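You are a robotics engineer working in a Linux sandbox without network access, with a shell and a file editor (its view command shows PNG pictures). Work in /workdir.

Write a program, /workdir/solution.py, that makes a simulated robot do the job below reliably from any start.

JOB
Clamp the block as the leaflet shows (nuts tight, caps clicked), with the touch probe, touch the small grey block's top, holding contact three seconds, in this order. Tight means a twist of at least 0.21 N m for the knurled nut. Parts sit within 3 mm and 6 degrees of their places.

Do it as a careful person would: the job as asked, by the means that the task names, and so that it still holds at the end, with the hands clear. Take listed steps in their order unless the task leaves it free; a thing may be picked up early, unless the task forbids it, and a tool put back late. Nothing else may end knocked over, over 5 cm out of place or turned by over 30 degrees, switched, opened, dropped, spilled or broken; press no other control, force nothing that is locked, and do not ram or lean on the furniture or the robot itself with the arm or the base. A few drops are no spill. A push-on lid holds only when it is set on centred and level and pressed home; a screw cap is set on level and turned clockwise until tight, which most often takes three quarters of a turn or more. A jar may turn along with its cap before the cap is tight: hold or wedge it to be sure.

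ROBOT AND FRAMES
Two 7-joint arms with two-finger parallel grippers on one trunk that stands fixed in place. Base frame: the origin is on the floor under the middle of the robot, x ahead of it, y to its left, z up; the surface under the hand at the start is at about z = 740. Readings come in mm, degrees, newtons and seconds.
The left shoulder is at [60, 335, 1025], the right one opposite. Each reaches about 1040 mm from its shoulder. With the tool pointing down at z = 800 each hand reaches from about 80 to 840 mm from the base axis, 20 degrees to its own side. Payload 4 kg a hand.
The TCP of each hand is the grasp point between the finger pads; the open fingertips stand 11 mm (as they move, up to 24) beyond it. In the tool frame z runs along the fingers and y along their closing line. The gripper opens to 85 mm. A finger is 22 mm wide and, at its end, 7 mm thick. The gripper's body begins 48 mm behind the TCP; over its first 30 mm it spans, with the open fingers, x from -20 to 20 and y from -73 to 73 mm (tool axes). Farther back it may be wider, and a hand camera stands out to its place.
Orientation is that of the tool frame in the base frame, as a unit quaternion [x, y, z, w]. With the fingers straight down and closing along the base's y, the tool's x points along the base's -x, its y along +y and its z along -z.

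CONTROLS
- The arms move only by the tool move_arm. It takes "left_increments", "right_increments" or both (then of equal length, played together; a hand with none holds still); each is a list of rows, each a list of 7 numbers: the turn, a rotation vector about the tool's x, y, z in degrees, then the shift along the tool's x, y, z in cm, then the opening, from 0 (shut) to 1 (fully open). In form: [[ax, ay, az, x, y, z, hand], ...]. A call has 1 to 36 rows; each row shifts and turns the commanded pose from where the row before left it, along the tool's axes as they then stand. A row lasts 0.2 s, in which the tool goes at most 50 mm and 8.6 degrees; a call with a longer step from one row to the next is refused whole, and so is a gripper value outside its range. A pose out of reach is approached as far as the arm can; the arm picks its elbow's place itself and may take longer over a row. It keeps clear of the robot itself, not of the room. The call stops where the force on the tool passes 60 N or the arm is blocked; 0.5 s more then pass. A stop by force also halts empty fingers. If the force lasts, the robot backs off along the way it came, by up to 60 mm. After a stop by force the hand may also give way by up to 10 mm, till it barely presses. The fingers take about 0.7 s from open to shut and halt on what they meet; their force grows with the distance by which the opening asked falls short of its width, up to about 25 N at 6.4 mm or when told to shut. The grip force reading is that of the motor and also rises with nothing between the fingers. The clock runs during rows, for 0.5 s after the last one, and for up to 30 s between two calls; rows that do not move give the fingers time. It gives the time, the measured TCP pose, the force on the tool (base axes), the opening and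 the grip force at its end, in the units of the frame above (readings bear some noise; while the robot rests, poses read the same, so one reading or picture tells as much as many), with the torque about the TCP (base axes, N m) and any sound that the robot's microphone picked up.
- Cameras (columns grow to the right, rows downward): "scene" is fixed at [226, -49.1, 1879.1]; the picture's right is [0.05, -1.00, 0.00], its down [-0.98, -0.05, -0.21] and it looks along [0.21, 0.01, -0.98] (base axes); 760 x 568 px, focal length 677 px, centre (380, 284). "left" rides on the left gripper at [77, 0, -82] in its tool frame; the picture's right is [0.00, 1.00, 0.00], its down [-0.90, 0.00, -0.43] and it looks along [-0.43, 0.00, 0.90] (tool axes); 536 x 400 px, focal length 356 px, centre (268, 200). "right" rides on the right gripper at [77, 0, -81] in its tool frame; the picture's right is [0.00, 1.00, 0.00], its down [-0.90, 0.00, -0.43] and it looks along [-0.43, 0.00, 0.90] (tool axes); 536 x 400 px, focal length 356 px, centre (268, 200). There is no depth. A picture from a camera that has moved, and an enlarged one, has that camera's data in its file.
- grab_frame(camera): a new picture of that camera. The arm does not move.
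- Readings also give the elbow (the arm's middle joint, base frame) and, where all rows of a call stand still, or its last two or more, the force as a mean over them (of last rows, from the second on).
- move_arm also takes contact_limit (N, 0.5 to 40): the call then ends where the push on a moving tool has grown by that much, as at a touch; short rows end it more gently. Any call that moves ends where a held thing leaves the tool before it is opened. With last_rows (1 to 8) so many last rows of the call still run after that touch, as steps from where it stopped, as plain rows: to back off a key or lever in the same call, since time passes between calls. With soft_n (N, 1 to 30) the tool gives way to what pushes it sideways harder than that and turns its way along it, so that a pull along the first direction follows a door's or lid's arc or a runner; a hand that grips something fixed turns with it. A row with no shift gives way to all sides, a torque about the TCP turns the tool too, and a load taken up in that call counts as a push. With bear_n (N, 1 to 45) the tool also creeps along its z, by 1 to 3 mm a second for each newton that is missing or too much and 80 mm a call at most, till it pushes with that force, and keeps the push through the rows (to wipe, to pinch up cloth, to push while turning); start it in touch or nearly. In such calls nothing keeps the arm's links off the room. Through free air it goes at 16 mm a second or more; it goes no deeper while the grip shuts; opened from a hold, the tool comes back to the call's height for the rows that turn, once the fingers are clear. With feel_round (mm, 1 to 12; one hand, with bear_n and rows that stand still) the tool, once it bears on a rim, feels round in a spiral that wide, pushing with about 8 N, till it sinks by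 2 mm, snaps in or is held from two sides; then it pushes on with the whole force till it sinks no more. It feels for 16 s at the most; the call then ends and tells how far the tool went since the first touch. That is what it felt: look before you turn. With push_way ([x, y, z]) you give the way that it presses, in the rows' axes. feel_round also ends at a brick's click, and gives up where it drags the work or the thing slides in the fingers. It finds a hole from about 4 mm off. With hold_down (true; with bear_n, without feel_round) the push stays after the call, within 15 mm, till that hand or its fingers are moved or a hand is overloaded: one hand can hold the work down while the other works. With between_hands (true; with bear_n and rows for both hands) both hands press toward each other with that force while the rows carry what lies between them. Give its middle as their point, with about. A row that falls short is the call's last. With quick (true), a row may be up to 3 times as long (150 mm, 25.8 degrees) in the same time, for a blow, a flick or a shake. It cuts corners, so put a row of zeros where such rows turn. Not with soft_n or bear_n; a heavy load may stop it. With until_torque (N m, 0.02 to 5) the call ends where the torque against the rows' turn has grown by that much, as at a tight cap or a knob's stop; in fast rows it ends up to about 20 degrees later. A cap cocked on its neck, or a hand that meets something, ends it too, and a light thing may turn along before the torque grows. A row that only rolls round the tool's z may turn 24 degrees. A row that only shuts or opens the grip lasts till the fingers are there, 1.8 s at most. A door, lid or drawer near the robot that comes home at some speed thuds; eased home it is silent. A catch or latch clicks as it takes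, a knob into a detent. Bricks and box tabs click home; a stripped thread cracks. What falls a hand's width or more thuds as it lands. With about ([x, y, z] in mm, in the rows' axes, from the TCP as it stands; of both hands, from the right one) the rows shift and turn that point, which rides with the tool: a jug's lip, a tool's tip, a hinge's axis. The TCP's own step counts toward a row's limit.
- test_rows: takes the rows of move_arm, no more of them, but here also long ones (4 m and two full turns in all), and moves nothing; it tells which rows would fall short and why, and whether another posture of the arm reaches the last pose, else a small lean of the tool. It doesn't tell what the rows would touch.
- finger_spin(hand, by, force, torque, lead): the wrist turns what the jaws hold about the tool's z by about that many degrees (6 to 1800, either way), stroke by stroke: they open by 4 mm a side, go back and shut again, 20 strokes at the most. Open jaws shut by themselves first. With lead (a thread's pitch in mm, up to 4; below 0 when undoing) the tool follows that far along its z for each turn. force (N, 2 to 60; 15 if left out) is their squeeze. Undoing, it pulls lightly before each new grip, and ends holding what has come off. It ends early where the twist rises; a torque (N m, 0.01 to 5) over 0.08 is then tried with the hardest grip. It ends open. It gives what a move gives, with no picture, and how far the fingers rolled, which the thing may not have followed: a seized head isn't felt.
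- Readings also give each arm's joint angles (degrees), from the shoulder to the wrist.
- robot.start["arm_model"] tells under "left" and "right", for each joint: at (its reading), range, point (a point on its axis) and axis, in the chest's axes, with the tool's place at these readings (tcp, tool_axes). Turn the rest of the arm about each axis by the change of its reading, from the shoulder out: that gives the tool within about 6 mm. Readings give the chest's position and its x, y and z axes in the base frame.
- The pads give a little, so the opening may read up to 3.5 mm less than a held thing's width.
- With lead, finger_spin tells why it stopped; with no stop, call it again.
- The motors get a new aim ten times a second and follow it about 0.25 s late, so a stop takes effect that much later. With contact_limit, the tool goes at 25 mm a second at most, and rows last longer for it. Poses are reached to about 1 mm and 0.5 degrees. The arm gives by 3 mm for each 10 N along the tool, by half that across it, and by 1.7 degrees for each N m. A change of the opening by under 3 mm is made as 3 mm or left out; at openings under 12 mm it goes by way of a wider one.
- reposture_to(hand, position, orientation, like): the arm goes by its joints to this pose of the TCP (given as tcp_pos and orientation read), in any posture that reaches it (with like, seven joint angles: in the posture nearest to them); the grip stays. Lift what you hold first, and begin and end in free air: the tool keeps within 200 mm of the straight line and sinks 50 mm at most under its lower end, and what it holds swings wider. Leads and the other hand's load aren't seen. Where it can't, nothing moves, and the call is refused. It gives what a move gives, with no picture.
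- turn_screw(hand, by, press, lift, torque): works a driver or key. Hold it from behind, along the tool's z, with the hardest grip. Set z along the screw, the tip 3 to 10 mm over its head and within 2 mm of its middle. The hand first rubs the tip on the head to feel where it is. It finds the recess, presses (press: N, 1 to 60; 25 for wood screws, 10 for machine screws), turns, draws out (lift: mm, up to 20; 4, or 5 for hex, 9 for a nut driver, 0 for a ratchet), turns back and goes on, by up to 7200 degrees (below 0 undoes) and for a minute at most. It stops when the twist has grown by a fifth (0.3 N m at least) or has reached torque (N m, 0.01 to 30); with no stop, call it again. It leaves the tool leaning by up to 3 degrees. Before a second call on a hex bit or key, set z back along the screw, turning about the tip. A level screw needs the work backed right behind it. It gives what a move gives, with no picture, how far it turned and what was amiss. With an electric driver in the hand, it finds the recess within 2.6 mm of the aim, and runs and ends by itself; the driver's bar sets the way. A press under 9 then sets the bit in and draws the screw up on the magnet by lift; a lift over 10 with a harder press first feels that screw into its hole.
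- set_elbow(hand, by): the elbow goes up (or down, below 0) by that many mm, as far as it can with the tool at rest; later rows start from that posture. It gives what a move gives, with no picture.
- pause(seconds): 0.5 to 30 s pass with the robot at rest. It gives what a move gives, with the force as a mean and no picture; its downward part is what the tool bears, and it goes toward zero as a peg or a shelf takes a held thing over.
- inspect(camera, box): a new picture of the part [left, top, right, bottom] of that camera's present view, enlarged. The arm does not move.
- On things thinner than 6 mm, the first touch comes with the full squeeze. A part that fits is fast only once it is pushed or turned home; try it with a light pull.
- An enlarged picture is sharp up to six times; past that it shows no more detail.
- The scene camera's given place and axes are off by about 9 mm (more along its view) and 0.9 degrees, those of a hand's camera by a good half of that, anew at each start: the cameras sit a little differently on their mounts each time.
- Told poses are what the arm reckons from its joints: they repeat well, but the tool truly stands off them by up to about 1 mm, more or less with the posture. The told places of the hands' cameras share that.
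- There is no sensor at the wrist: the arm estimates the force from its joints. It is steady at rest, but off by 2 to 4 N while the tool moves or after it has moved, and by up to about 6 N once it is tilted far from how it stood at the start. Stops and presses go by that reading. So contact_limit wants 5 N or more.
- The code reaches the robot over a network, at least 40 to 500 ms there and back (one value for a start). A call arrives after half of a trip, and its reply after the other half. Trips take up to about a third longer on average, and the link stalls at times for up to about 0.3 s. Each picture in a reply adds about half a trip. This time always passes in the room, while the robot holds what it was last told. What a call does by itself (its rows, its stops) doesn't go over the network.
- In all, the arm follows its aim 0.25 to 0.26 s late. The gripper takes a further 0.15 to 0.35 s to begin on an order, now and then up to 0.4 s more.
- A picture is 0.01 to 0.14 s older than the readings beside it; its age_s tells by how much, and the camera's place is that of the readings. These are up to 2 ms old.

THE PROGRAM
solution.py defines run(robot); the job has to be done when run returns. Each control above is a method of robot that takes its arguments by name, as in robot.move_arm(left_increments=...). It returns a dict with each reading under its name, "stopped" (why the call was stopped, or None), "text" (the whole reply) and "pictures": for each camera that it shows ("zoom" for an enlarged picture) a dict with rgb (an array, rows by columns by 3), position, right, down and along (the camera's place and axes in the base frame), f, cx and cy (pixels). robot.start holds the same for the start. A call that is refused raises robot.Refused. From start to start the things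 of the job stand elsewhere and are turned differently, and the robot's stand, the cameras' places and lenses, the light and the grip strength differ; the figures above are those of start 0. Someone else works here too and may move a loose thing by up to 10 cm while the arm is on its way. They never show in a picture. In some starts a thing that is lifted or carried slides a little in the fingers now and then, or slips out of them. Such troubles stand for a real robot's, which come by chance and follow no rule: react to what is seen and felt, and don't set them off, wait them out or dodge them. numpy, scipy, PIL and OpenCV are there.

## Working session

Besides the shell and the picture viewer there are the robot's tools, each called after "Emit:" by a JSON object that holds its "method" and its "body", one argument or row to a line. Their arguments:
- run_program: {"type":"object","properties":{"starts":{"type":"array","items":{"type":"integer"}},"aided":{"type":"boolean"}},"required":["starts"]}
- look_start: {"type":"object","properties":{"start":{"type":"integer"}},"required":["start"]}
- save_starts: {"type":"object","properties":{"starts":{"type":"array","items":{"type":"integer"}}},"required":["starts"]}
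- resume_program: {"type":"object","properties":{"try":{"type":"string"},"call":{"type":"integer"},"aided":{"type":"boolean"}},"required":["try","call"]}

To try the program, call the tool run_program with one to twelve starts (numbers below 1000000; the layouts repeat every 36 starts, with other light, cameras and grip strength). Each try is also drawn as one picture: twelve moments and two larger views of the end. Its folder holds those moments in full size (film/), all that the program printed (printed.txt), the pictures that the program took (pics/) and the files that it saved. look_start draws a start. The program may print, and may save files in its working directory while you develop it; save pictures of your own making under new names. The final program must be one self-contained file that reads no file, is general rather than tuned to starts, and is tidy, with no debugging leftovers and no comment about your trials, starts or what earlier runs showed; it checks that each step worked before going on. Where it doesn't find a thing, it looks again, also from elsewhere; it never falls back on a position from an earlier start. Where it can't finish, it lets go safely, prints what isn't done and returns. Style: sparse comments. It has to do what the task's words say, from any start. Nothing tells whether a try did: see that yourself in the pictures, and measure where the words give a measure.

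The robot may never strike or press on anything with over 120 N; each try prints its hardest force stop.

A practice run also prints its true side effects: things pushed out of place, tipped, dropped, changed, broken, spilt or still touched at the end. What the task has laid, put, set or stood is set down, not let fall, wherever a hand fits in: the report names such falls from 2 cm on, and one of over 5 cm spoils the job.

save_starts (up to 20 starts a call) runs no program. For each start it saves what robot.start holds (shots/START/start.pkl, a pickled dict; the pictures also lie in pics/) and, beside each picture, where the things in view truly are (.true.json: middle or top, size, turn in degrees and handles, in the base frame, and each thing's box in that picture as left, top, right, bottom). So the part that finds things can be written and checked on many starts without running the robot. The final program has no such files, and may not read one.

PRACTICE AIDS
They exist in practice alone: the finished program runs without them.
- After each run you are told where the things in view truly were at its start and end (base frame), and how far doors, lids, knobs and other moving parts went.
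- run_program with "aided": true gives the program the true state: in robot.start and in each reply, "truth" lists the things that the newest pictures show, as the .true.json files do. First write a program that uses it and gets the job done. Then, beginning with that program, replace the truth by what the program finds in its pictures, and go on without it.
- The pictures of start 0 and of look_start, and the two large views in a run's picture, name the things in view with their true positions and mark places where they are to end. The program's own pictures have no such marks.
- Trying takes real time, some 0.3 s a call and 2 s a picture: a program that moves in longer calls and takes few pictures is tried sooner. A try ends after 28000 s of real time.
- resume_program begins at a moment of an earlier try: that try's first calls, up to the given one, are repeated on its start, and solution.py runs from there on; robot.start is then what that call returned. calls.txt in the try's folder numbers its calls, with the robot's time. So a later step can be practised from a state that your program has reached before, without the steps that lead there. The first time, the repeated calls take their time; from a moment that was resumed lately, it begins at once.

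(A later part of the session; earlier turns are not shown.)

Emit:
{"method": "run_program", "body": {
  "starts": [76,78,81,91,97,84,87,93,94,95]
}}

```text
start 76: the program ran to its end; ended at 1493 s after 671 calls; force stops 0; side effects: none; picture: runs/019_start76/film.png
truly, at the start (base frame, mm): locating pin middle [418.0, 239.0, 748.0], turned 93.0 degrees; locating pin middle [598.0, 470.0, 760.0], turned 38.0 degrees; locating pin middle [424.0, 289.0, 760.0], turned -167.0 degrees; locating pin middle [376.0, 360.0, 760.0], turned 170.0 degrees; copper chill plate middle [510.0, -91.0, 755.0], turned -90.0 degrees; small grey block middle [651.0, -141.0, 783.0], turned -164.0 degrees; heel post middle [588.0, -24.0, 757.0], turned 10.0 degrees; brass bush middle [423.0, 417.0, 746.0], turned 163.0 degrees; small strap clamp middle [309.0, 38.0, 746.0], turned 128.0 degrees; thick washer middle [564.0, 301.0, 767.0], turned 90.0 degrees; heel post middle [405.0, 112.0, 753.0], turned 137.0 degrees; brass bush middle [512.0, 214.0, 764.0], turned -122.0 degrees; small strap clamp middle [643.0, -147.0, 746.0], turned -94.0 degrees; thick washer middle [564.0, 347.0, 767.0], turned 90.0 degrees; knurled nut middle [534.0, 404.0, 766.0], turned 134.0 degrees; spatter cap middle [641.0, 297.0, 748.0], turned 125.0 degrees
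truly, at the end (base frame, mm): locating pin middle [510.0, 95.0, 763.0], turned -139.0 degrees; locating pin middle [580.0, 165.0, 763.0], turned 23.0 degrees; locating pin middle [510.0, 165.0, 763.0], turned 125.0 degrees; copper chill plate middle [545.0, 130.0, 761.0], turned -90.0 degrees; small grey block middle [546.0, 130.0, 795.0], turned -90.0 degrees; small strap clamp middle [545.0, 208.0, 776.0], turned 90.0 degrees; thick washer middle [545.0, 60.0, 784.0], turned 45.0 degrees; heel post middle [545.0, 235.0, 756.0], turned 107.0 degrees; brass bush middle [545.0, 200.0, 764.0], turned -122.0 degrees; small strap clamp middle [545.0, 53.0, 776.0], turned -90.0 degrees; thick washer middle [545.0, 200.0, 784.0], turned 89.0 degrees; knurled nut middle [545.0, 200.0, 794.0], turned 48.0 degrees; spatter cap middle [545.0, 60.0, 815.0], turned 71.0 degrees; knurled nut middle [545.0, 60.0, 794.0], turned 44.0 degrees; spatter cap middle [545.0, 200.0, 815.0], turned 31.0 degrees; touch probe middle [412.0, 9.0, 753.0], turned -24.0 degrees

start 78: the program ran to its end; ended at 1215 s after 565 calls; force stops 0; side effects: none; picture: runs/019_start78/film.png
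truly, at the start (base frame, mm): locating pin middle [362.0, 249.0, 760.0], turned -28.0 degrees; locating pin middle [405.0, 207.0, 748.0], turned -116.0 degrees; locating pin middle [473.0, 480.0, 760.0], turned 62.0 degrees; locating pin middle [469.0, 417.0, 760.0], turned -1.0 degrees; copper chill plate middle [524.0, -138.0, 755.0], turned -92.0 degrees; small grey block middle [724.0, -190.0, 771.0], turned 161.0 degrees; heel post middle [686.0, 57.0, 753.0], turned -136.0 degrees; brass bush middle [563.0, 157.0, 764.0], turned -174.0 degrees; small strap clamp middle [668.0, -279.0, 746.0], turned 36.0 degrees; thick washer middle [564.0, 251.0, 767.0], turned 90.0 degrees; heel post middle [320.0, 119.0, 753.0], turned -58.0 degrees; brass bush middle [427.0, 409.0, 746.0], turned -157.0 degrees; small strap clamp middle [359.0, -36.0, 746.0], turned 28.0 degrees; thick washer middle [564.0, 297.0, 767.0], turned 90.0 degrees; knurled nut middle [413.0, 458.0, 748.0], turned 98.0 degrees; spatter cap middle [558.0, 104.0, 766.0], turned 111.0 degrees
truly, at the end (base frame, mm): locating pin middle [510.0, 115.0, 763.0], turned -58.0 degrees; locating pin middle [510.0, 45.0, 763.0], turned -16.0 degrees; copper chill plate middle [545.0, 81.0, 761.0], turned -90.0 degrees; small grey block middle [545.0, 79.0, 795.0], turned -90.0 degrees; heel post middle [545.0, -25.0, 756.0], turned -13.0 degrees; brass bush middle [545.0, 151.0, 764.0], turned 157.0 degrees; small strap clamp middle [545.0, 158.0, 776.0], turned 90.0 degrees; thick washer middle [545.0, 10.0, 784.0], turned 63.0 degrees; heel post middle [545.0, 185.0, 756.0], turned -72.0 degrees; small strap clamp middle [546.0, 3.0, 776.0], turned -90.0 degrees; thick washer middle [544.0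, 150.0, 784.0], turned 89.0 degrees; knurled nut middle [545.0, 10.0, 794.0], turned -7.0 degrees; spatter cap middle [545.0, 10.0, 815.0], turned 66.0 degrees; knurled nut middle [545.0, 150.0, 794.0], turned -29.0 degrees; spatter cap middle [545.0, 150.0, 815.0], turned -30.0 degrees; touch probe middle [384.0, 127.0, 753.0], turned 176.0 degrees

start 81: the program ran to its end; ended at 1604 s after 751 calls; force stops 0; side effects: none; picture: runs/019_start81/film.png
truly, at the start (base frame, mm): locating pin middle [493.0, -68.0, 760.0], turned 138.0 degrees; locating pin middle [435.0, 27.0, 760.0], turned -167.0 degrees; locating pin middle [751.0, 253.0, 760.0], turned -94.0 degrees; locating pin middle [730.0, 133.0, 760.0], turned 29.0 degrees; copper chill plate middle [565.0, -237.0, 755.0], turned -91.0 degrees; small grey block middle [678.0, -291.0, 773.0], turned 83.0 degrees; heel post middle [702.0, 274.0, 753.0], turned -62.0 degrees; brass bush middle [736.0, 6.0, 746.0], turned 140.0 degrees; small strap clamp middle [392.0, -60.0, 746.0], turned -144.0 degrees; thick washer middle [614.0, 151.0, 767.0], turned 90.0 degrees; heel post middle [396.0, 159.0, 753.0], turned 138.0 degrees; brass bush middle [553.0, 120.0, 749.0], turned 57.0 degrees; small strap clamp middle [826.0, -275.0, 746.0], turned 152.0 degrees; thick washer middle [614.0, 197.0, 767.0], turned 90.0 degrees; knurled nut middle [726.0, 187.0, 748.0], turned -148.0 degrees; spatter cap middle [487.0, 34.0, 748.0], turned 39.0 degrees
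truly, at the end (base frame, mm): locating pin middle [630.0, 15.0, 763.0], turned 153.0 degrees; locating pin middle [560.0, -55.0, 763.0], turned -167.0 degrees; locating pin middle [630.0, -55.0, 763.0], turned -139.0 degrees; locating pin middle [560.0, 15.0, 763.0], turned -15.0 degrees; copper chill plate middle [596.0, -19.0, 761.0], turned -90.0 degrees; small grey block middle [595.0, -19.0, 795.0], turned 91.0 degrees; brass bush middle [595.0, 50.0, 764.0], turned 79.0 degrees; small strap clamp middle [595.0, 57.0, 776.0], turned 90.0 degrees; thick washer middle [595.0, -90.0, 784.0], turned 64.0 degrees; heel post middle [595.0, -124.0, 756.0], turned 138.0 degrees; small strap clamp middle [595.0, -96.0, 776.0], turned -91.0 degrees; thick washer middle [595.0, 51.0, 784.0], turned 62.0 degrees; knurled nut middle [595.0, 50.0, 794.0], turned 140.0 degrees; spatter cap middle [595.0, 50.0, 815.0], turned 6.0 degrees; knurled nut middle [595.0, -90.0, 794.0], turned -170.0 degrees; spatter cap middle [595.0, -90.0, 815.0], turned -150.0 degrees

start 91: the program ran to its end; ended at 1562 s after 697 calls; force stops 0; side effects: none; picture: runs/019_start91/film.png
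truly, at the start (base frame, mm): locating pin middle [687.0, 117.0, 760.0], turned 29.0 degrees; locating pin middle [402.0, -52.0, 760.0], turned 63.0 degrees; locating pin middle [443.0, 286.0, 760.0], turned 43.0 degrees; locating pin middle [435.0, 332.0, 760.0], turned 138.0 degrees; copper chill plate middle [535.0, -238.0, 755.0], turned -90.0 degrees; small grey block middle [647.0, -243.0, 781.0], turned -172.0 degrees; heel post middle [450.0, -129.0, 753.0], turned 22.0 degrees; brass bush middle [426.0, -5.0, 746.0], turned -12.0 degrees; small strap clamp middle [776.0, -203.0, 746.0], turned 63.0 degrees; thick washer middle [614.0, 151.0, 767.0], turned 90.0 degrees; heel post middle [713.0, 184.0, 753.0], turned -45.0 degrees; brass bush middle [540.0, 17.0, 764.0], turned -160.0 degrees; small strap clamp middle [858.0, -274.0, 746.0], turned -107.0 degrees; thick washer middle [614.0, 197.0, 767.0], turned 90.0 degrees; knurled nut middle [476.0, 154.0, 748.0], turned 84.0 degrees; spatter cap middle [628.0, 114.0, 748.0], turned 174.0 degrees
truly, at the end (base frame, mm): locating pin middle [630.0, -55.0, 763.0], turned -1.0 degrees; locating pin middle [630.0, 15.0, 763.0], turned 78.0 degrees; locating pin middle [560.0, 15.0, 763.0], turned -2.0 degrees; locating pin middle [560.0, -55.0, 763.0], turned 94.0 degrees; copper chill plate middle [595.0, -19.0, 761.0], turned -90.0 degrees; small grey block middle [596.0, -20.0, 795.0], turned -89.0 degrees; brass bush middle [595.0, 50.0, 764.0], turned 4.0 degrees; small strap clamp middle [595.0, 58.0, 776.0], turned 90.0 degrees; thick washer middle [595.0, -89.0, 784.0], turned 62.0 degrees; heel post middle [595.0, 85.0, 756.0], turned -91.0 degrees; brass bush middle [595.0, -90.0, 764.0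], turned 170.0 degrees; small strap clamp middle [595.0, -97.0, 776.0], turned -90.0 degrees; knurled nut middle [595.0, 50.0, 794.0], turned 7.0 degrees; spatter cap middle [595.0, -90.0, 815.0], turned -113.0 degrees; knurled nut middle [595.0, -90.0, 794.0], turned 157.0 degrees; spatter cap middle [595.0, 50.0, 815.0], turned 19.0 degrees

start 97: the program ran to its end; ended at 1983 s after 806 calls; force stops 0; side effects: none; picture: runs/019_start97/film.png
truly, at the start (base frame, mm): locating pin middle [727.0, 385.0, 760.0], turned 161.0 degrees; locating pin middle [442.0, 14.0, 760.0], turned 120.0 degrees; locating pin middle [644.0, 141.0, 760.0], turned -166.0 degrees; locating pin middle [672.0, 254.0, 760.0], turned -46.0 degrees; copper chill plate middle [485.0, -138.0, 755.0], turned -90.0 degrees; small grey block middle [620.0, -180.0, 777.0], turned -147.0 degrees; heel post middle [516.0, -59.0, 748.0], turned -61.0 degrees; brass bush middle [510.0, 279.0, 764.0], turned -145.0 degrees; small strap clamp middle [654.0, -7.0, 746.0], turned -96.0 degrees; thick washer middle [564.0, 251.0, 767.0], turned 90.0 degrees; heel post middle [439.0, 157.0, 753.0], turned -40.0 degrees; brass bush middle [561.0, 157.0, 764.0], turned -65.0 degrees; small strap clamp middle [301.0, -215.0, 746.0], turned 84.0 degrees; thick washer middle [564.0, 297.0, 767.0], turned 90.0 degrees; knurled nut middle [543.0, 368.0, 766.0], turned 88.0 degrees; spatter cap middle [442.0, 308.0, 748.0], turned -87.0 degrees
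truly, at the end (base frame, mm): locating pin middle [510.0, 45.0, 763.0], turned 135.0 degrees; locating pin middle [510.0, 115.0, 763.0], turned -91.0 degrees; copper chill plate middle [545.0, 81.0, 761.0], turned -90.0 degrees; small grey block middle [545.0, 81.0, 795.0], turned -90.0 degrees; small strap clamp middle [545.0, 3.0, 776.0], turned -90.0 degrees; small strap clamp middle [545.0, 158.0, 776.0], turned 89.0 degrees; knurled nut middle [545.0, 150.0, 794.0], turned 10.0 degrees; spatter cap middle [545.0, 150.0, 815.0], turned 149.0 degrees; touch probe middle [335.0, 0.0, 753.0], turned 129.0 degrees; powder hopper middle [535.0, 470.0, 788.0], turned -90.0 degrees; black hose middle [412.0, -447.0, 744.0]; black hose plug middle [560.0, -447.0, 747.0], turned 90.0 degrees; orange hose middle [412.0, -403.0, 744.0]; orange hose plug middle [560.0, -403.0, 747.0], turned 90.0 degrees; chamber cover middle [535.0, 605.0, 752.0], turned -90.0 degrees; yellow hose middle [412.0, -359.0, 744.0]

start 84: the program ran to its end; ended at 1505 s after 698 calls; force stops 0; side effects: none; picture: runs/019_start84/film.png
truly, at the start (base frame, mm): locating pin middle [350.0, -118.0, 760.0], turned 116.0 degrees; locating pin middle [758.0, 285.0, 760.0], turned -147.0 degrees; locating pin middle [447.0, 81.0, 760.0], turned -54.0 degrees; locating pin middle [629.0, 118.0, 760.0], turned -166.0 degrees; copper chill plate middle [485.0, -238.0, 755.0], turned -90.0 degrees; small grey block middle [630.0, -225.0, 779.0], turned -163.0 degrees; heel post middle [463.0, -159.0, 748.0], turned -130.0 degrees; brass bush middle [510.0, 231.0, 764.0], turned 9.0 degrees; small strap clamp middle [663.0, -117.0, 746.0], turned 75.0 degrees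; thick washer middle [564.0, 151.0, 767.0], turned 90.0 degrees; heel post middle [688.0, -15.0, 753.0], turned 69.0 degrees; brass bush middle [390.0, 237.0, 746.0], turned 10.0 degrees; small strap clamp middle [642.0, -380.0, 746.0], turned -72.0 degrees; thick washer middle [564.0, 197.0, 767.0], turned 90.0 degrees; knurled nut middle [411.0, 135.0, 748.0], turned 66.0 degrees; spatter cap middle [577.0, -111.0, 766.0], turned 40.0 degrees
truly, at the end (base frame, mm): locating pin middle [580.0, 15.0, 763.0], turned 127.0 degrees; locating pin middle [510.0, -55.0, 763.0], turned 168.0 degrees; locating pin middle [580.0, -55.0, 763.0], turned -70.0 degrees; locating pin middle [510.0, 15.0, 763.0], turned 167.0 degrees; copper chill plate middle [545.0, -19.0, 761.0], turned -90.0 degrees; small grey block middle [545.0, -19.0, 795.0], turned -90.0 degrees; heel post middle [545.0, -125.0, 756.0], turned 106.0 degrees; small strap clamp middle [545.0, -97.0, 776.0], turned -90.0 degrees; heel post middle [545.0, 85.0, 756.0], turned 114.0 degrees; small strap clamp middle [545.0, 56.0, 776.0], turned 89.0 degrees; knurled nut middle [545.0, 50.0, 794.0], turned 11.0 degrees; spatter cap middle [545.0, -90.0, 815.0], turned 69.0 degrees; knurled nut middle [545.0, -90.0, 794.0], turned -93.0 degrees; spatter cap middle [545.0, 50.0, 815.0], turned -3.0 degrees; touch probe middle [641.0, -313.0, 753.0], turned 86.0 degrees; powder hopper middle [535.0, 370.0, 788.0], turned -90.0 degrees

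start 87: the program ran to its end; ended at 1301 s after 595 calls; force stops 0; side effects: none; picture: runs/019_start87/film.png
truly, at the start (base frame, mm): locating pin middle [420.0, 12.0, 748.0], turned -91.0 degrees; locating pin middle [447.0, 193.0, 760.0], turned 120.0 degrees; locating pin middle [289.0, 293.0, 760.0], turned -107.0 degrees; locating pin middle [700.0, 309.0, 760.0], turned 14.0 degrees; copper chill plate middle [487.0, -138.0, 755.0], turned -87.0 degrees; small grey block middle [666.0, 59.0, 771.0], turned 91.0 degrees; heel post middle [439.0, 401.0, 753.0], turned -66.0 degrees; brass bush middle [662.0, 319.0, 746.0], turned -120.0 degrees; small strap clamp middle [351.0, 121.0, 746.0], turned -134.0 degrees; thick washer middle [564.0, 251.0, 767.0], turned 90.0 degrees; heel post middle [402.0, 148.0, 753.0], turned 105.0 degrees; brass bush middle [484.0, 371.0, 764.0], turned 174.0 degrees; small strap clamp middle [700.0, -157.0, 746.0], turned 20.0 degrees; thick washer middle [564.0, 297.0, 767.0], turned 90.0 degrees; knurled nut middle [513.0, 305.0, 766.0], turned -58.0 degrees; spatter cap middle [592.0, 51.0, 766.0], turned 15.0 degrees
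truly, at the end (base frame, mm): locating pin middle [510.0, 45.0, 763.0], turned 78.0 degrees; locating pin middle [580.0, 45.0, 763.0], turned 90.0 degrees; locating pin middle [510.0, 115.0, 763.0], turned -138.0 degrees; locating pin middle [580.0, 115.0, 763.0], turned -16.0 degrees; copper chill plate middle [545.0, 81.0, 761.0], turned -90.0 degrees; small grey block middle [546.0, 80.0, 795.0], turned 90.0 degrees; heel post middle [545.0, 185.0, 756.0], turned -126.0 degrees; small strap clamp middle [545.0, 157.0, 776.0], turned 89.0 degrees; thick washer middle [545.0, 10.0, 784.0], turned 60.0 degrees; heel post middle [545.0, -25.0, 756.0], turned -64.0 degrees; small strap clamp middle [545.0, 4.0, 776.0], turned -89.0 degrees; thick washer middle [544.0, 150.0, 784.0], turned 89.0 degrees; knurled nut middle [545.0, 10.0, 794.0], turned -176.0 degrees; spatter cap middle [545.0, 150.0, 815.0], turned 29.0 degrees; knurled nut middle [545.0, 150.0, 794.0], turned -141.0 degrees; spatter cap middle [545.0, 10.0, 815.0], turned 13.0 degrees

start 93: the program ran to its end; ended at 1878 s after 923 calls; force stops 0; side effects: none; picture: runs/019_start93/film.png
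truly, at the start (base frame, mm): locating pin middle [650.0, 217.0, 757.0], turned 70.0 degrees; locating pin middle [485.0, 206.0, 760.0], turned -99.0 degrees; locating pin middle [492.0, 70.0, 760.0], turned 69.0 degrees; locating pin middle [439.0, 353.0, 760.0], turned -97.0 degrees; copper chill plate middle [535.0, -138.0, 755.0], turned -90.0 degrees; small grey block middle [671.0, -284.0, 778.0], turned -140.0 degrees; heel post middle [442.0, 109.0, 753.0], turned 164.0 degrees; brass bush middle [625.0, 118.0, 764.0], turned -176.0 degrees; small strap clamp middle [332.0, -102.0, 746.0], turned 4.0 degrees; thick washer middle [614.0, 251.0, 767.0], turned 90.0 degrees; heel post middle [736.0, 30.0, 753.0], turned -128.0 degrees; brass bush middle [427.0, 399.0, 746.0], turned 164.0 degrees; small strap clamp middle [709.0, -112.0, 746.0], turned -127.0 degrees; thick washer middle [614.0, 297.0, 767.0], turned 90.0 degrees; knurled nut middle [580.0, 103.0, 766.0], turned -118.0 degrees; spatter cap middle [566.0, 10.0, 766.0], turned 65.0 degrees
truly, at the end (base frame, mm): locating pin middle [560.0, 45.0, 763.0], turned 44.0 degrees; locating pin middle [630.0, 46.0, 763.0], turned -129.0 degrees; locating pin middle [630.0, 115.0, 763.0], turned 84.0 degrees; locating pin middle [560.0, 115.0, 763.0], turned -141.0 degrees; copper chill plate middle [595.0, 81.0, 761.0], turned -90.0 degrees; small grey block middle [595.0, 80.0, 795.0], turned -90.0 degrees; heel post middle [595.0, 185.0, 756.0], turned 112.0 degrees; small strap clamp middle [595.0, 157.0, 776.0], turned 90.0 degrees; thick washer middle [595.0, 10.0, 784.0], turned 77.0 degrees; heel post middle [595.0, -24.0, 756.0], turned -99.0 degrees; small strap clamp middle [596.0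, 4.0, 776.0], turned -90.0 degrees; thick washer middle [595.0, 150.0, 784.0], turned 91.0 degrees; knurled nut middle [595.0, 150.0, 794.0], turned -156.0 degrees; spatter cap middle [595.0, 150.0, 815.0], turned 52.0 degrees; knurled nut middle [595.0, 10.0, 794.0], turned 20.0 degrees; spatter cap middle [595.0, 10.0, 815.0], turned 73.0 degrees

start 94: the program ran to its end; ended at 1398 s after 682 calls; force stops 0; side effects: none; picture: runs/019_start94/film.png
truly, at the start (base frame, mm): locating pin middle [383.0, 388.0, 760.0], turned 124.0 degrees; locating pin middle [753.0, 204.0, 760.0], turned -8.0 degrees; locating pin middle [654.0, 450.0, 760.0], turned -69.0 degrees; locating pin middle [370.0, 221.0, 760.0], turned -73.0 degrees; copper chill plate middle [535.0, -138.0, 755.0], turned -90.0 degrees; small grey block middle [653.0, -175.0, 780.0], turned 14.0 degrees; heel post middle [437.0, 284.0, 753.0], turned 51.0 degrees; brass bush middle [730.0, 54.0, 746.0], turned -69.0 degrees; small strap clamp middle [384.0, -83.0, 746.0], turned 162.0 degrees; thick washer middle [614.0, 251.0, 767.0], turned 90.0 degrees; heel post middle [452.0, 466.0, 753.0], turned -19.0 degrees; brass bush middle [564.0, 309.0, 764.0], turned -104.0 degrees; small strap clamp middle [722.0, -129.0, 746.0], turned 39.0 degrees; thick washer middle [614.0, 297.0, 767.0], turned 90.0 degrees; knurled nut middle [431.0, 173.0, 748.0], turned 62.0 degrees; spatter cap middle [704.0, -38.0, 748.0], turned 64.0 degrees
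truly, at the end (base frame, mm): locating pin middle [560.0, 45.0, 763.0], turned 76.0 degrees; locating pin middle [630.0, 45.0, 763.0], turned -38.0 degrees; locating pin middle [630.0, 115.0, 763.0], turned -99.0 degrees; locating pin middle [560.0, 115.0, 763.0], turned -102.0 degrees; copper chill plate middle [594.0, 81.0, 761.0], turned -90.0 degrees; small grey block middle [595.0, 81.0, 795.0], turned 90.0 degrees; small strap clamp middle [595.0, 156.0, 776.0], turned 90.0 degrees; heel post middle [595.0, 185.0, 756.0], turned -109.0 degrees; brass bush middle [595.0, 150.0, 764.0], turned -123.0 degrees; small strap clamp middle [595.0, 3.0, 776.0], turned -90.0 degrees; knurled nut middle [595.0, 150.0, 794.0], turned 19.0 degrees; spatter cap middle [595.0, 10.0, 815.0], turned 96.0 degrees; knurled nut middle [595.0, 10.0, 794.0], turned 72.0 degrees; spatter cap middle [595.0, 150.0, 815.0], turned 146.0 degrees; touch probe middle [627.0, -258.0, 753.0], turned -153.0 degrees; powder hopper middle [585.0, 470.0, 788.0], turned -90.0 degrees

start 95: the program ran to its end; ended at 2024 s after 925 calls; force stops 0; side effects: none; picture: runs/019_start95/film.png
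truly, at the start (base frame, mm): locating pin middle [364.0, -94.0, 760.0], turned -81.0 degrees; locating pin middle [349.0, 75.0, 760.0], turned -157.0 degrees; locating pin middle [672.0, 10.0, 748.0], turned -92.0 degrees; locating pin middle [744.0, 301.0, 760.0], turned -42.0 degrees; copper chill plate middle [485.0, -238.0, 755.0], turned -90.0 degrees; small grey block middle [638.0, -387.0, 779.0], turned 134.0 degrees; heel post middle [670.0, 77.0, 753.0], turned -44.0 degrees; brass bush middle [429.0, 66.0, 746.0], turned 175.0 degrees; small strap clamp middle [682.0, -160.0, 746.0], turned -121.0 degrees; thick washer middle [564.0, 151.0, 767.0], turned 90.0 degrees; heel post middle [291.0, 119.0, 753.0], turned -155.0 degrees; brass bush middle [516.0, 196.0, 764.0], turned 118.0 degrees; small strap clamp middle [635.0, -322.0, 746.0], turned -90.0 degrees; thick washer middle [564.0, 197.0, 767.0], turned 90.0 degrees; knurled nut middle [377.0, 249.0, 748.0], turned -10.0 degrees; spatter cap middle [548.0, -22.0, 766.0], turned 124.0 degrees
truly, at the end (base frame, mm): locating pin middle [510.0, 15.0, 763.0], turned -79.0 degrees; locating pin middle [580.0, -55.0, 763.0], turned 173.0 degrees; locating pin middle [510.0, -55.0, 763.0], turned -56.0 degrees; locating pin middle [580.0, 15.0, 763.0], turned -72.0 degrees; copper chill plate middle [545.0, -19.0, 761.0], turned -90.0 degrees; small grey block middle [545.0, -19.0, 795.0], turned -90.0 degrees; heel post middle [545.0, 85.0, 756.0], turned -73.0 degrees; brass bush middle [545.0, -90.0, 764.0], turned -170.0 degrees; small strap clamp middle [545.0, -96.0, 776.0], turned -90.0 degrees; thick washer middle [545.0, -90.0, 784.0], turned 63.0 degrees; brass bush middle [545.0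, 50.0, 764.0], turned 104.0 degrees; small strap clamp middle [545.0, 57.0, 776.0], turned 89.0 degrees; thick washer middle [545.0, 50.0, 784.0], turned 61.0 degrees; knurled nut middle [545.0, -90.0, 794.0], turned -88.0 degrees; spatter cap middle [545.0, 50.0, 815.0], turned 153.0 degrees; knurled nut middle [545.0, 50.0, 794.0], turned 156.0 degrees
```

```bash
cd /workdir; sort -n v/mem.txt | tail -1; grep -E 'MISHAP|Not done|Error|While' runs/019_*/log.txt | cut -c1-200; for d in runs/019_*; do echo $d $(grep -c ' held ' $d/log.txt) $(grep -c 'heard: snap' $d/log.txt) $(grep -c 'torque asked' $d/log.txt) $(grep -c ' hop ' $d/log.txt) $(grep -c ' search ' $d/log.txt) $(tail -1 $d/log.txt); done
```

```text
3278
runs/019_start76/log.txt:207 391/515/92 MISHAP brass bush: the fingers did not close on it  
runs/019_start81/log.txt:225 372/467/57 MISHAP brass bush: slipped out of the hand  
runs/019_start81/log.txt:456 745/888/119 MISHAP strap clamp: the fingers did not close on it  
runs/019_start81/log.txt:469 790/942/144 MISHAP strap clamp: the fingers did not close on it  
runs/019_start81/log.txt:632 1413/1561/157 MISHAP touch probe: slipped out of the hand  
runs/019_start81/log.txt:699 1520/1655/168 MISHAP touch probe: the fingers did not close on it  
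runs/019_start84/log.txt:432 892/1002/69 MISHAP knurled nut: slipped out of the hand  
runs/019_start84/log.txt:492 984/1087/75 MISHAP knurled nut: slipped out of the hand  
runs/019_start93/log.txt:192 342/440/53 MISHAP locating pin: slipped out of the hand  
runs/019_start93/log.txt:357 620/782/121 MISHAP heel post: slipped out of the hand  
runs/019_start93/log.txt:536 881/1043/134 MISHAP washer: has swung in the fingers  
runs/019_start93/log.txt:576 942/1103/137 MISHAP knurled nut: slipped out of the hand  
runs/019_start93/log.txt:636 1064/1251/185 MISHAP knurled nut: slipped out of the hand  
runs/019_start93/log.txt:753 1435/1597/198 MISHAP knurled nut: slipped out of the hand  
runs/019_start94/log.txt:199 339/448/58 MISHAP brass bush: slipped out of the hand  
runs/019_start94/log.txt:279 457/579/70 MISHAP brass bush: the fingers did not close on it  
runs/019_start95/log.txt:176 362/449/57 MISHAP locating pin: slipped out of the hand  
runs/019_start95/log.txt:338 643/716/74 MISHAP copper plate: slipped out of the hand  
runs/019_start95/log.txt:440 822/871/82 MISHAP heel post: slipped out of the hand  
runs/019_start95/log.txt:520 950/983/90 MISHAP heel post: slipped out of the hand  
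runs/019_start95/log.txt:717 1464/1456/104 MISHAP knurled nut: slipped out of the hand  
runs/019_start97/log.txt:149 310/395/49 MISHAP locating pin: slipped out of the hand  
runs/019_start97/log.txt:471 906/1023/128 MISHAP knurled nut: slipped out of the hand  
runs/019_start97/log.txt:623 1603/1718/191 MISHAP spatter cap: the fingers did not close on it  
runs/019_start76 2 2 2 21 2 670 1488/1616/187 == checkpoint 670
runs/019_start78 1 2 2 22 0 564 1210/1330/81 == checkpoint 564
runs/019_start81 1 2 2 28 2 750 1600/1751/171 == checkpoint 750
runs/019_start84 1 2 2 25 2 697 1502/1626/141 == checkpoint 697
runs/019_start87 1 2 2 24 0 594 1295/1416/89 == checkpoint 594
runs/019_start91 1 2 2 27 0 696 1558/1681/135 == checkpoint 696
runs/019_start93 1 2 2 30 5 922 1874/2068/211 == checkpoint 922
runs/019_start94 1 2 2 24 2 681 1394/1523/102 == checkpoint 681
runs/019_start95 2 2 2 29 5 924 2018/2032/136 == checkpoint 924
runs/019_start97 1 2 2 28 3 805 1971/2129/236 == checkpoint 805
```

```bash
cd /workdir && for s in 76 95; do echo == $s; ./lg 019_start$s 190 | grep -v 'built\|plate error' | grep -A30 'hop.*<probe.*8[0-9][0-9]\.[0-9]\] t0' | head -24; done; for s in 78 81 84 87 91 93 94 97; do grep -h ' touch \| held ' runs/019_start$s/log.txt | sed 's/np.float64//g; s/stopped in row.*got/STOP/' | cut -c1-150; done
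```

```text
== 76
623 1419 hop 21.1 left grip 59 c0.2 <probe [411.0, 8.2, 754.3] t91 h66 m0.50> (c1.8 yaw66 tilt31 open37 rise0.0) -> <probe [545.8, 130.1, 887.2] t0 h0 m1.00> (c7.1 yaw75 tilt59 open37 rise0.
624 1423 off track right (np.float64(8.437037808897268), np.float64(0.23418917920387874)) ["right joints allow a turn about the tool's z of: [210.0, -210.0]", 'chest position: [0.0, -0.1, 10
627 1428 sight <probe [411.5, 9.8, 754.3] t91 h67 m0.47> [0.51 1.69 -0. ] [n073]
629 1432 down None [0.04 0.31 0.14] [-0.5 -1.8 -0.4] 
630 1433 shut 26.0 25.4 [0.14 0.31 0.44] [-0.4 -2.1 -0.1] 
635 1441 load 0.23 0.31 [-1.54 -0.08 2.54] [146.9 0.07 -85.55] 26.0 [n074]
639 1449 touch STOP11 touch[0.36 -0.18 -1.31] 0.7 [-3.1 1.7 1.1] 
656 1467 held [0.36 -0.58 -1.41] 0.7 [np.float64(7.2), np.float64(7.2), np.float64(7.3), np.float64(7.2)] [n075]
659 1473 load 0.28 0.28 [0.05 -0.18 -0.05] [146.6 -0.04 -86.06] 26.0 [n076]
661 1477 set down None [1.16 0.04 0.37] [-0.6 -1.4 -2.2] 
670 1488 examine [410.96 8.15 754.26] <probe [412.4, 8.5, 754.1] t91 h67 m0.58> [37, 36, 35] [n077]
670 1488 == checkpoint 670 
670 1488 == checkpoint 670 
== 95
877 1940 hop 18.4 right grip 45 c0.5 <probe [365.3, -254.9, 755.3] t92 h71 m0.53> (c3.6 yaw71 tilt47 open37 rise0.0) -> <probe [544.9, -19.8, 887.2] t0 h0 m1.00> (c4.3 yaw119 tilt44 open37 r
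879 1944 sight <probe [366.1, -251.7, 755.3] t92 h70 m0.49> [0.77 3.2 -0. ] [n091]
881 1949 down None [0.03 -0.6 -0.43] [-1.9 -0.1 1. ] 
882 1950 shut 26.0 25.4 [0.03 -0.6 -0.23] [-2.1 0. 1.1] 
887 1958 load 0.06 0.25 [-1.08 0.02 3.82] [118.52 0.19 -121.87] 26.0 [n092]
891 1967 touch STOP11 touch[-0.2 -0.48 -1.05] 0.0 [-3.4 -1.3 2. ] 
910 1991 held [0.1 -0.38 -1.15] 0.0 [np.float64(7.5), np.float64(7.4), np.float64(7.4), np.float64(7.4)] [n093]
913 1997 load 0.13 0.13 [-0.25 -0.04 -0.06] [116.59 -0.01 -123.72] 26.0 [n094]
915 2004 set down None [0.07 0.34 0.09] [-2.2 -2. 1.4] 
924 2018 examine [365.32 -254.91 755.3 ] <probe [362.1, -255.3, 753.7] t90 h72 m0.59> [35, 34, 35] [n095]
924 2018 == checkpoint 924 
924 2018 == checkpoint 924 
531 1167/1280/79 touch STOP [0.89 0.5  3.09] 0.3 [-0.7  3.8  1.9] 
550 1186/1308/80 held [0.49 0.4  2.99] 0.3 [(7.5), (7.5), (7.3), (7.4)] [n070]
632 1413/1561/157 MISHAP touch probe: slipped out of the hand  
699 1520/1655/168 MISHAP touch probe: the fingers did not close on it  
714 1552/1687/169 touch STOP [ 0.76 -0.25  1.71] -1.2 [ 0.1  1.7 -1.3] 
735 1574/1724/170 held [ 1.26 -0.15  1.61] -1.2 [(5.1), (5.1), (5.0), (5.0)] [n084]
668 1464/1579/139 touch STOP [-0.15  0.64  0.16] -4.3 [-0.8  4.3 -1.5] 
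683 1480/1605/139 held [-0.15  0.84  0.16] -4.3 [(2.3), (2.4), (2.4), (2.3)] [n079]
553 1231/1355/85 touch None [ 0.74 -0.34 -2.22] 0.6 [ 1.4 -3.9  6.6] 
560 1240/1368/85 held [ 0.84 -0.24 -2.22] 0.6 [(6.5), (6.5), (6.8), (6.5)] [n072]
663 1512/1621/133 touch STOP [-0.54  0.44  3.31] -2.8 [ 1.7 -3.7 -0.8] 
682 1533/1656/133 held [-0.34  0.44  3.21] -2.8 [(4.5), (4.5), (4.4), (4.4)] [n088]
892 1826/2001/210 touch STOP [0.6  0.24 1.04] 1.2 [0.6 0.5 4. ] 
907 1843/2034/210 held [0.8  0.14 1.04] 1.2 [(7.6), (7.5), (7.6), (7.5)] [n093]
645 1344/1461/100 touch STOP [-0.02 -1.2   0.91] 1.9 [ 3.6 -0.7  2.3] 
666 1366/1496/100 held [ 0.48 -1.1   0.81] 1.9 [(8.7), (8.7), (8.6), (8.6)] [n075]
775 1916/2047/228 touch STOP [0.4  0.2  3.12] 0.4 [-1.5  0.6  3. ] 
790 1936/2086/228 held [ 0.5  -0.2   3.12] 0.4 [(6.8), (7.4), (6.8), (6.8)] [n088]
```

```bash
cd /workdir && for s in 84 93 95 97; do echo == $s; ./lg 019_start$s 200 | grep -v 'built\|plate error' | grep -B5 'MISHAP knurled' | cut -c1-200; done
```

```text
== 84
423 866 == checkpoint 423 
423 866 hop 27.7 right grip 45 c0.5 <nut [645.4, 36.7, 751.7] t42 h-1 m0.57> (c1.5 yaw178 tilt2 open42 rise0.0) -> <nut [353.3, -94.6, 748.0] t0 h0 m1.00> (c3.2 yaw59 tilt45 open42 rise0.0) 
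426 880 sight <nut [646.0, 36.9, 751.7] t42 h0 m0.57> [0.57 0.18 -0. ] [n056]
428 883 down None [-0.53 1.09 -0.34] [-0.4 1.2 -1.5] 
429 884 shut 29.4 30.4 [-0.73 0.79 0.36] [-0.4 1.7 -0.7] 
432 892 MISHAP knurled nut: slipped out of the hand 
--
484 966 search [<probe [638.1, -311.5, 756.4] t89 h176 m0.59>, <cap [373.3, -9.6, 748.0] t0 h-26 m0.57>, <cap [348.3, 70.4, 748.0] t0 h0 m0.54>, <nut [405.0, -46.1, 748.1] t0 h178 m0.72>] {} 
484 966 hop 12.0 right grip 0 c0.0 <nut [405.0, -46.1, 748.1] t0 h178 m0.72> (c0.0 yaw45 tilt0 open42 rise0.0) -> <nut [543.3, -89.2, 793.8] t0 h0 m1.00> (c0.0 yaw29 tilt0 open42 rise0.0) 
487 976 sight <nut [404.6, -45.3, 748.1] t0 h154 m0.71> [-0.38 0.78 -0. ] [n059]
489 980 down None [-0.18 0.72 -0.11] [0. 1.7 -1.4] 
490 981 shut 30.1 30.4 [-0.58 0.92 0.19] [-0.2 0.6 -1.8] 
492 984 MISHAP knurled nut: slipped out of the hand 
== 93
569 930 == checkpoint 569 
569 930 hop 10.0 left grip 0 c0.0 <nut [481.2, 423.6, 748.1] t0 h113 m0.74> (c0.0 yaw0 tilt0 open42 rise0.0) -> <nut [594.1, 150.6, 793.8] t0 h0 m1.00> (c0.0 yaw-14 tilt0 open42 rise0.0) 
571 934 sight <nut [481.0, 423.7, 748.1] t0 h122 m0.64> [-0.16 0.13 -0. ] [n065]
573 937 down None [0.44 0.16 -0.13] [1.5 -0.1 0.8] 
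574 939 shut 29.6 30.4 [0.44 0.16 -0.03] [1.6 -0.1 0.8] 
576 942 MISHAP knurled nut: slipped out of the hand 
--
629 1049 search [<probe [405.0, 7.7, 752.5] t91 h-46 m0.60>, <cap [696.0, 357.5, 748.1] t0 h-159 m0.66>, <cap [339.1, -29.7, 748.0] t0 h0 m0.51>, <nut [424.1, -164.7, 748.0] t0 h180 m0.71>, <nut [452.
629 1049 hop 11.6 left grip 0 c0.0 <nut [424.1, -164.7, 748.0] t0 h180 m0.71> (c1.6 yaw-59 tilt0 open42 rise0.0) -> <nut [594.1, 150.6, 793.8] t0 h0 m1.00> (c0.0 yaw-14 tilt0 open42 rise0.0) 
631 1056 sight <nut [424.3, -164.2, 748.0] t0 h98 m0.71> [0.2 0.47 0. ] [n068]
633 1060 down None [0.29 -0.21 -0.47] [1.4 -0.3 0.7] 
634 1061 shut 29.2 30.4 [0.29 -0.11 -0.57] [1.2 -0.3 0.8] 
636 1064 MISHAP knurled nut: slipped out of the hand 
--
744 1420 set down None [-0.01 0.02 0.24] [1.5 -1.6 -0.7] 
747 1424 hop 10.0 left grip 0 c0.0 <nut [424.1, 110.3, 748.0] t0 h-179 m1.00> (c0.0 yaw-30 tilt0 open42 rise0.0) -> <nut [594.2, 10.6, 793.8] t0 h0 m1.00> (c0.0 yaw-30 tilt0 open42 rise0.0) 
749 1428 sight <nut [424.7, 110.7, 748.0] t0 h39 m0.72> [0.57 0.38 0. ] [n079]
751 1432 down None [-0.33 0.46 -0.89] [1.4 0.2 2.1] 
752 1434 shut 29.2 30.4 [-0.43 0.46 -0.59] [1.4 0.2 2.1] 
753 1435 MISHAP knurled nut: slipped out of the hand 
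== 95
710 1448 == checkpoint 710 
710 1448 hop 11.5 left grip 0 c0.0 <nut [377.3, 248.7, 748.1] t0 h83 m0.67> (c1.3 yaw-14 tilt0 open42 rise0.0) -> <nut [544.9, -89.8, 793.8] t0 h0 m1.00> (c0.2 yaw-45 tilt0 open42 rise0.0) 
712 1455 sight <nut [376.8, 249.3, 748.1] t0 h61 m0.67> [-0.49 0.55 0. ] [n074]
714 1459 down None [0.3 0.3 0.34] [0.1 0.9 -1.2] 
715 1461 shut 29.4 30.4 [0.4 0.3 0.64] [0.2 0.7 -0.7] 
717 1464 MISHAP knurled nut: slipped out of the hand 
== 97
463 891 hop 11.5 left grip 0 c0.0 <nut [373.1, 349.2, 748.1] t0 h157 m0.72> (c1.5 yaw0 tilt0 open42 rise0.0) -> <nut [544.5, 151.3, 793.8] t0 h0 m1.00> (c0.0 yaw-14 tilt0 open42 rise0.0) 
465 896 sight <nut [373.5, 349.4, 748.1] t0 h143 m0.70> [0.43 0.13 0. ] [n056]
467 900 down None [0.41 0.04 -0.5 ] [0.3 -0.3 0.6] 
468 902 shut 30.0 30.4 [0.61 0.04 -0.2 ] [0.2 -0.3 0.7] 
471 906 >> heard: thud 
471 906 MISHAP knurled nut: slipped out of the hand 
```

```bash
cd /workdir && for s in 76 81 94 97; do echo == $s; ./lg 019_start$s 200 | grep -v 'built\|plate error' | grep -B6 -A2 'MISHAP.*did not close' | cut -c1-200; done
```

```text
== 76
194 372 == checkpoint 194 
194 372 hop 13.3 left grip 0 c0.6 <bush [424.0, 416.9, 745.8] t0 h-84 m0.83> (c0.7 yaw14 tilt0 open29 rise0.0) -> <bush [545.8, 60.1, 763.7] t0 h0 m1.00> (c2.0 yaw-30 tilt0 open25 rise0.0) 
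196 374 sight <bush [423.9, 416.7, 745.8] t0 h-102 m0.63> [-0.11 -0.21 0. ] [n023]
198 377 down None [0.03 -0.15 0.23] [0.2 -0.7 -0.2] 
199 379 shut 0.0 17.6 [0.13 -0.05 0.23] [0.2 -0.7 -0.1] 
207 391 examine [423.96 416.93 745.76] <cap [392.3, 430.7, 793.0] t50 h-51 m0.03> [36, 36, 37] [n024]
207 391 MISHAP brass bush: the fingers did not close on it 
252 451 leads [<bush [400.5, 465.5, 745.8] t0 h-101 m0.74>] [(0.83, 'clamp', [642.0, -180.0, 747.0]), (0.59, 'clamp', [642.0, -114.0, 747.0])] [n025]
259 464 examine [400.48 465.5 745.76] <bush [400.4, 465.6, 745.8] t0 h-169 m0.65> [36, 36, 36] [n026]
== 81
442 722 == checkpoint 442 
442 722 hop 16.0 right grip 14 c1.5 <clamp [825.7, -275.1, 746.0] t0 h-28 m0.74> (c1.7 yaw-28 tilt14 open33 rise0.0) -> <clamp [595.2, -97.0, 775.9] t0 h89 m1.00> (c0.9 yaw89 tilt14 open33 rise0.0) 
445 728 sight <clamp [825.8, -275.4, 746.0] t0 h-28 m0.75> [0.14 -0.28 -0. ] [n052]
447 732 down None [0.22 0.25 -0.29] [-0.1 1.4 0. ] 
448 734 shut 0.0 22 [0.32 0.35 0.11] [0.2 0.6 -0.8] 
456 745 examine [825.68 -275.09 745.96] <clamp [890.4, -323.1, 759.4] t144 h153 m0.42> [36, 35, 36] [n053]
456 745 MISHAP strap clamp: the fingers did not close on it 
456 745 hop 73.3 right grip 165 c8.4 <clamp [890.4, -323.1, 759.4] t144 h153 m0.42> (c2.9 yaw-23 tilt21 open33 rise0.0) -> <clamp [400.2, -85.0, 745.9] t180 h-135 m1.00> (c0.4 yaw44 tilt15 open33 rise
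458 773 sight <clamp [889.5, -322.2, 759.4] t144 h154 m0.29> [-0.89 0.93 -0. ] [n054]
460 777 down None [-0.19 1.03 0.65] [-0.8 -1.2 0.1] 
461 778 shut 0.0 22 [-0.39 0.63 0.45] [-0.7 -0.9 0.4] 
469 790 examine [890.37 -323.09 759.38] <clamp [896.7, -321.7, 746.0] t0 h-34 m0.79> [36, 35, 36] [n055]
469 790 MISHAP strap clamp: the fingers did not close on it 
469 790 hop 18.5 right grip 29 c3.0 <clamp [896.7, -321.7, 746.0] t0 h-34 m0.79> (c3.1 yaw-34 tilt29 open33 rise0.0) -> <clamp [595.2, -97.0, 775.9] t0 h89 m1.00> (c2.3 yaw89 tilt29 open33 rise0.0) 
471 815 sight <clamp [897.0, -322.3, 746.0] t0 h-34 m0.76> [0.25 -0.56 -0. ] [n056]
--
686 1494 search [<probe [707.9, -73.2, 754.4] t91 h85 m0.58>] {} 
686 1494 hop 32.3 right grip 91 c20.9 <probe [707.9, -73.2, 754.4] t91 h85 m0.58> (c1.4 yaw90 tilt0 open47 rise0.0) -> <probe [735.2, -250.0, 754.4] t91 h85 m1.00> (c0.0 yaw0 tilt0 open47 rise0.0) 
688 1503 sight <probe [707.7, -71.7, 754.4] t91 h85 m0.43> [-0.21 1.54 -0. ] [n080]
690 1506 down None [0.75 -0.01 0.21] [0.9 -0.1 -0.2] 
691 1508 shut 0.0 36 [2.45 0.69 5.91] [1.1 -0.1 5.4] 
699 1520 examine [707.86 -73.22 754.38] <probe [714.8, -72.7, 752.1] t91 h89 m0.55> [37, 36, 35] [n081]
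699 1520 MISHAP touch probe: the fingers did not close on it 
699 1520 hop 23.2 left grip 59 c0.5 <probe [714.8, -72.7, 752.1] t91 h89 m0.55> (c4.5 yaw-90 tilt31 open32 rise0.0) -> <probe [595.2, -20.0, 887.2] t0 h0 m1.00> (c6.2 yaw59 tilt59 open37 rise0.0) 
702 1529 sight <probe [714.3, -73.0, 752.1] t91 h90 m0.55> [-0.54 -0.26 0. ] [n082]
== 94
262 431 set down None [0.54 0.28 0.56] [0.4 1. 0.8] 
265 435 hop 14.6 right grip 0 c0.6 <bush [425.3, 40.2, 745.7] t0 h0 m1.00> (c0.0 yaw45 tilt0 open29 rise0.0) -> <bush [595.3, 10.4, 763.7] t0 h0 m1.00> (c2.0 yaw29 tilt0 open25 rise0.0) 
268 442 sight <bush [425.7, 39.7, 745.7] t0 h-37 m0.68> [0.35 -0.53 0. ] [n027]
270 445 down None [-0.33 -0.76 -0.4 ] [1.6 -0.3 1. ] 
271 447 shut 0.0 17.6 [-0.33 -0.66 -0.2 ] [1.6 -0.3 0.9] 
279 457 examine [425.32 40.19 745.7 ] <cap [425.9, 36.0, 750.6] t110 h-22 m-0.60> [37, 36, 36] [n028]
279 457 MISHAP brass bush: the fingers did not close on it 
324 517 leads [<bush [452.5, -52.8, 745.8] t0 h24 m0.80>] [] [n029]
330 526 examine [452.46 -52.81 745.76] <bush [452.5, -53.0, 745.8] t0 h-65 m0.79> [37, 36, 36] [n030]
== 97
610 1580 == checkpoint 610 
610 1580 hop 13.9 left grip 0 c0.8 <cap [344.5, 105.6, 748.0] t0 h-90 m0.49> (c1.1 yaw-45 tilt0 open27 rise0.0) -> <cap [544.5, 151.3, 814.2] t0 h0 m1.00> (c2.0 yaw-14 tilt0 open23 rise0.0) 
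612 1584 sight <cap [344.9, 105.4, 748.0] t0 h-38 m0.60> [0.37 -0.24 -0. ] [n070]
614 1588 down None [-0.33 0.4 0.1 ] [-0.7 0.2 0.8] 
615 1590 shut 0.0 16 [-0.13 0.3 0.2 ] [-0.7 0.1 0.8] 
623 1603 examine [344.48 105.65 748. ] <cap [340.0, 105.7, 751.2] t48 h51 m-0.63> [37, 36, 36] [n071]
623 1603 MISHAP spatter cap: the fingers did not close on it 
668 1682 leads [] [(1.05, ' bush', [424.0, 44.0, 747.0]), (0.55, ' bush', [652.0, 503.0, 747.0]), (0.55, ' bush', [682.0, 503.0, 747.0]), (0.43, ' bush', [277.0, -316.0, 747.0]), (0.4, ' bush', [544.0
674 1695 examine [424.48 44.29 747. ] <cap [423.7, 43.5, 748.1] t0 h14 m0.70> [37, 37, 36] [n073]
```

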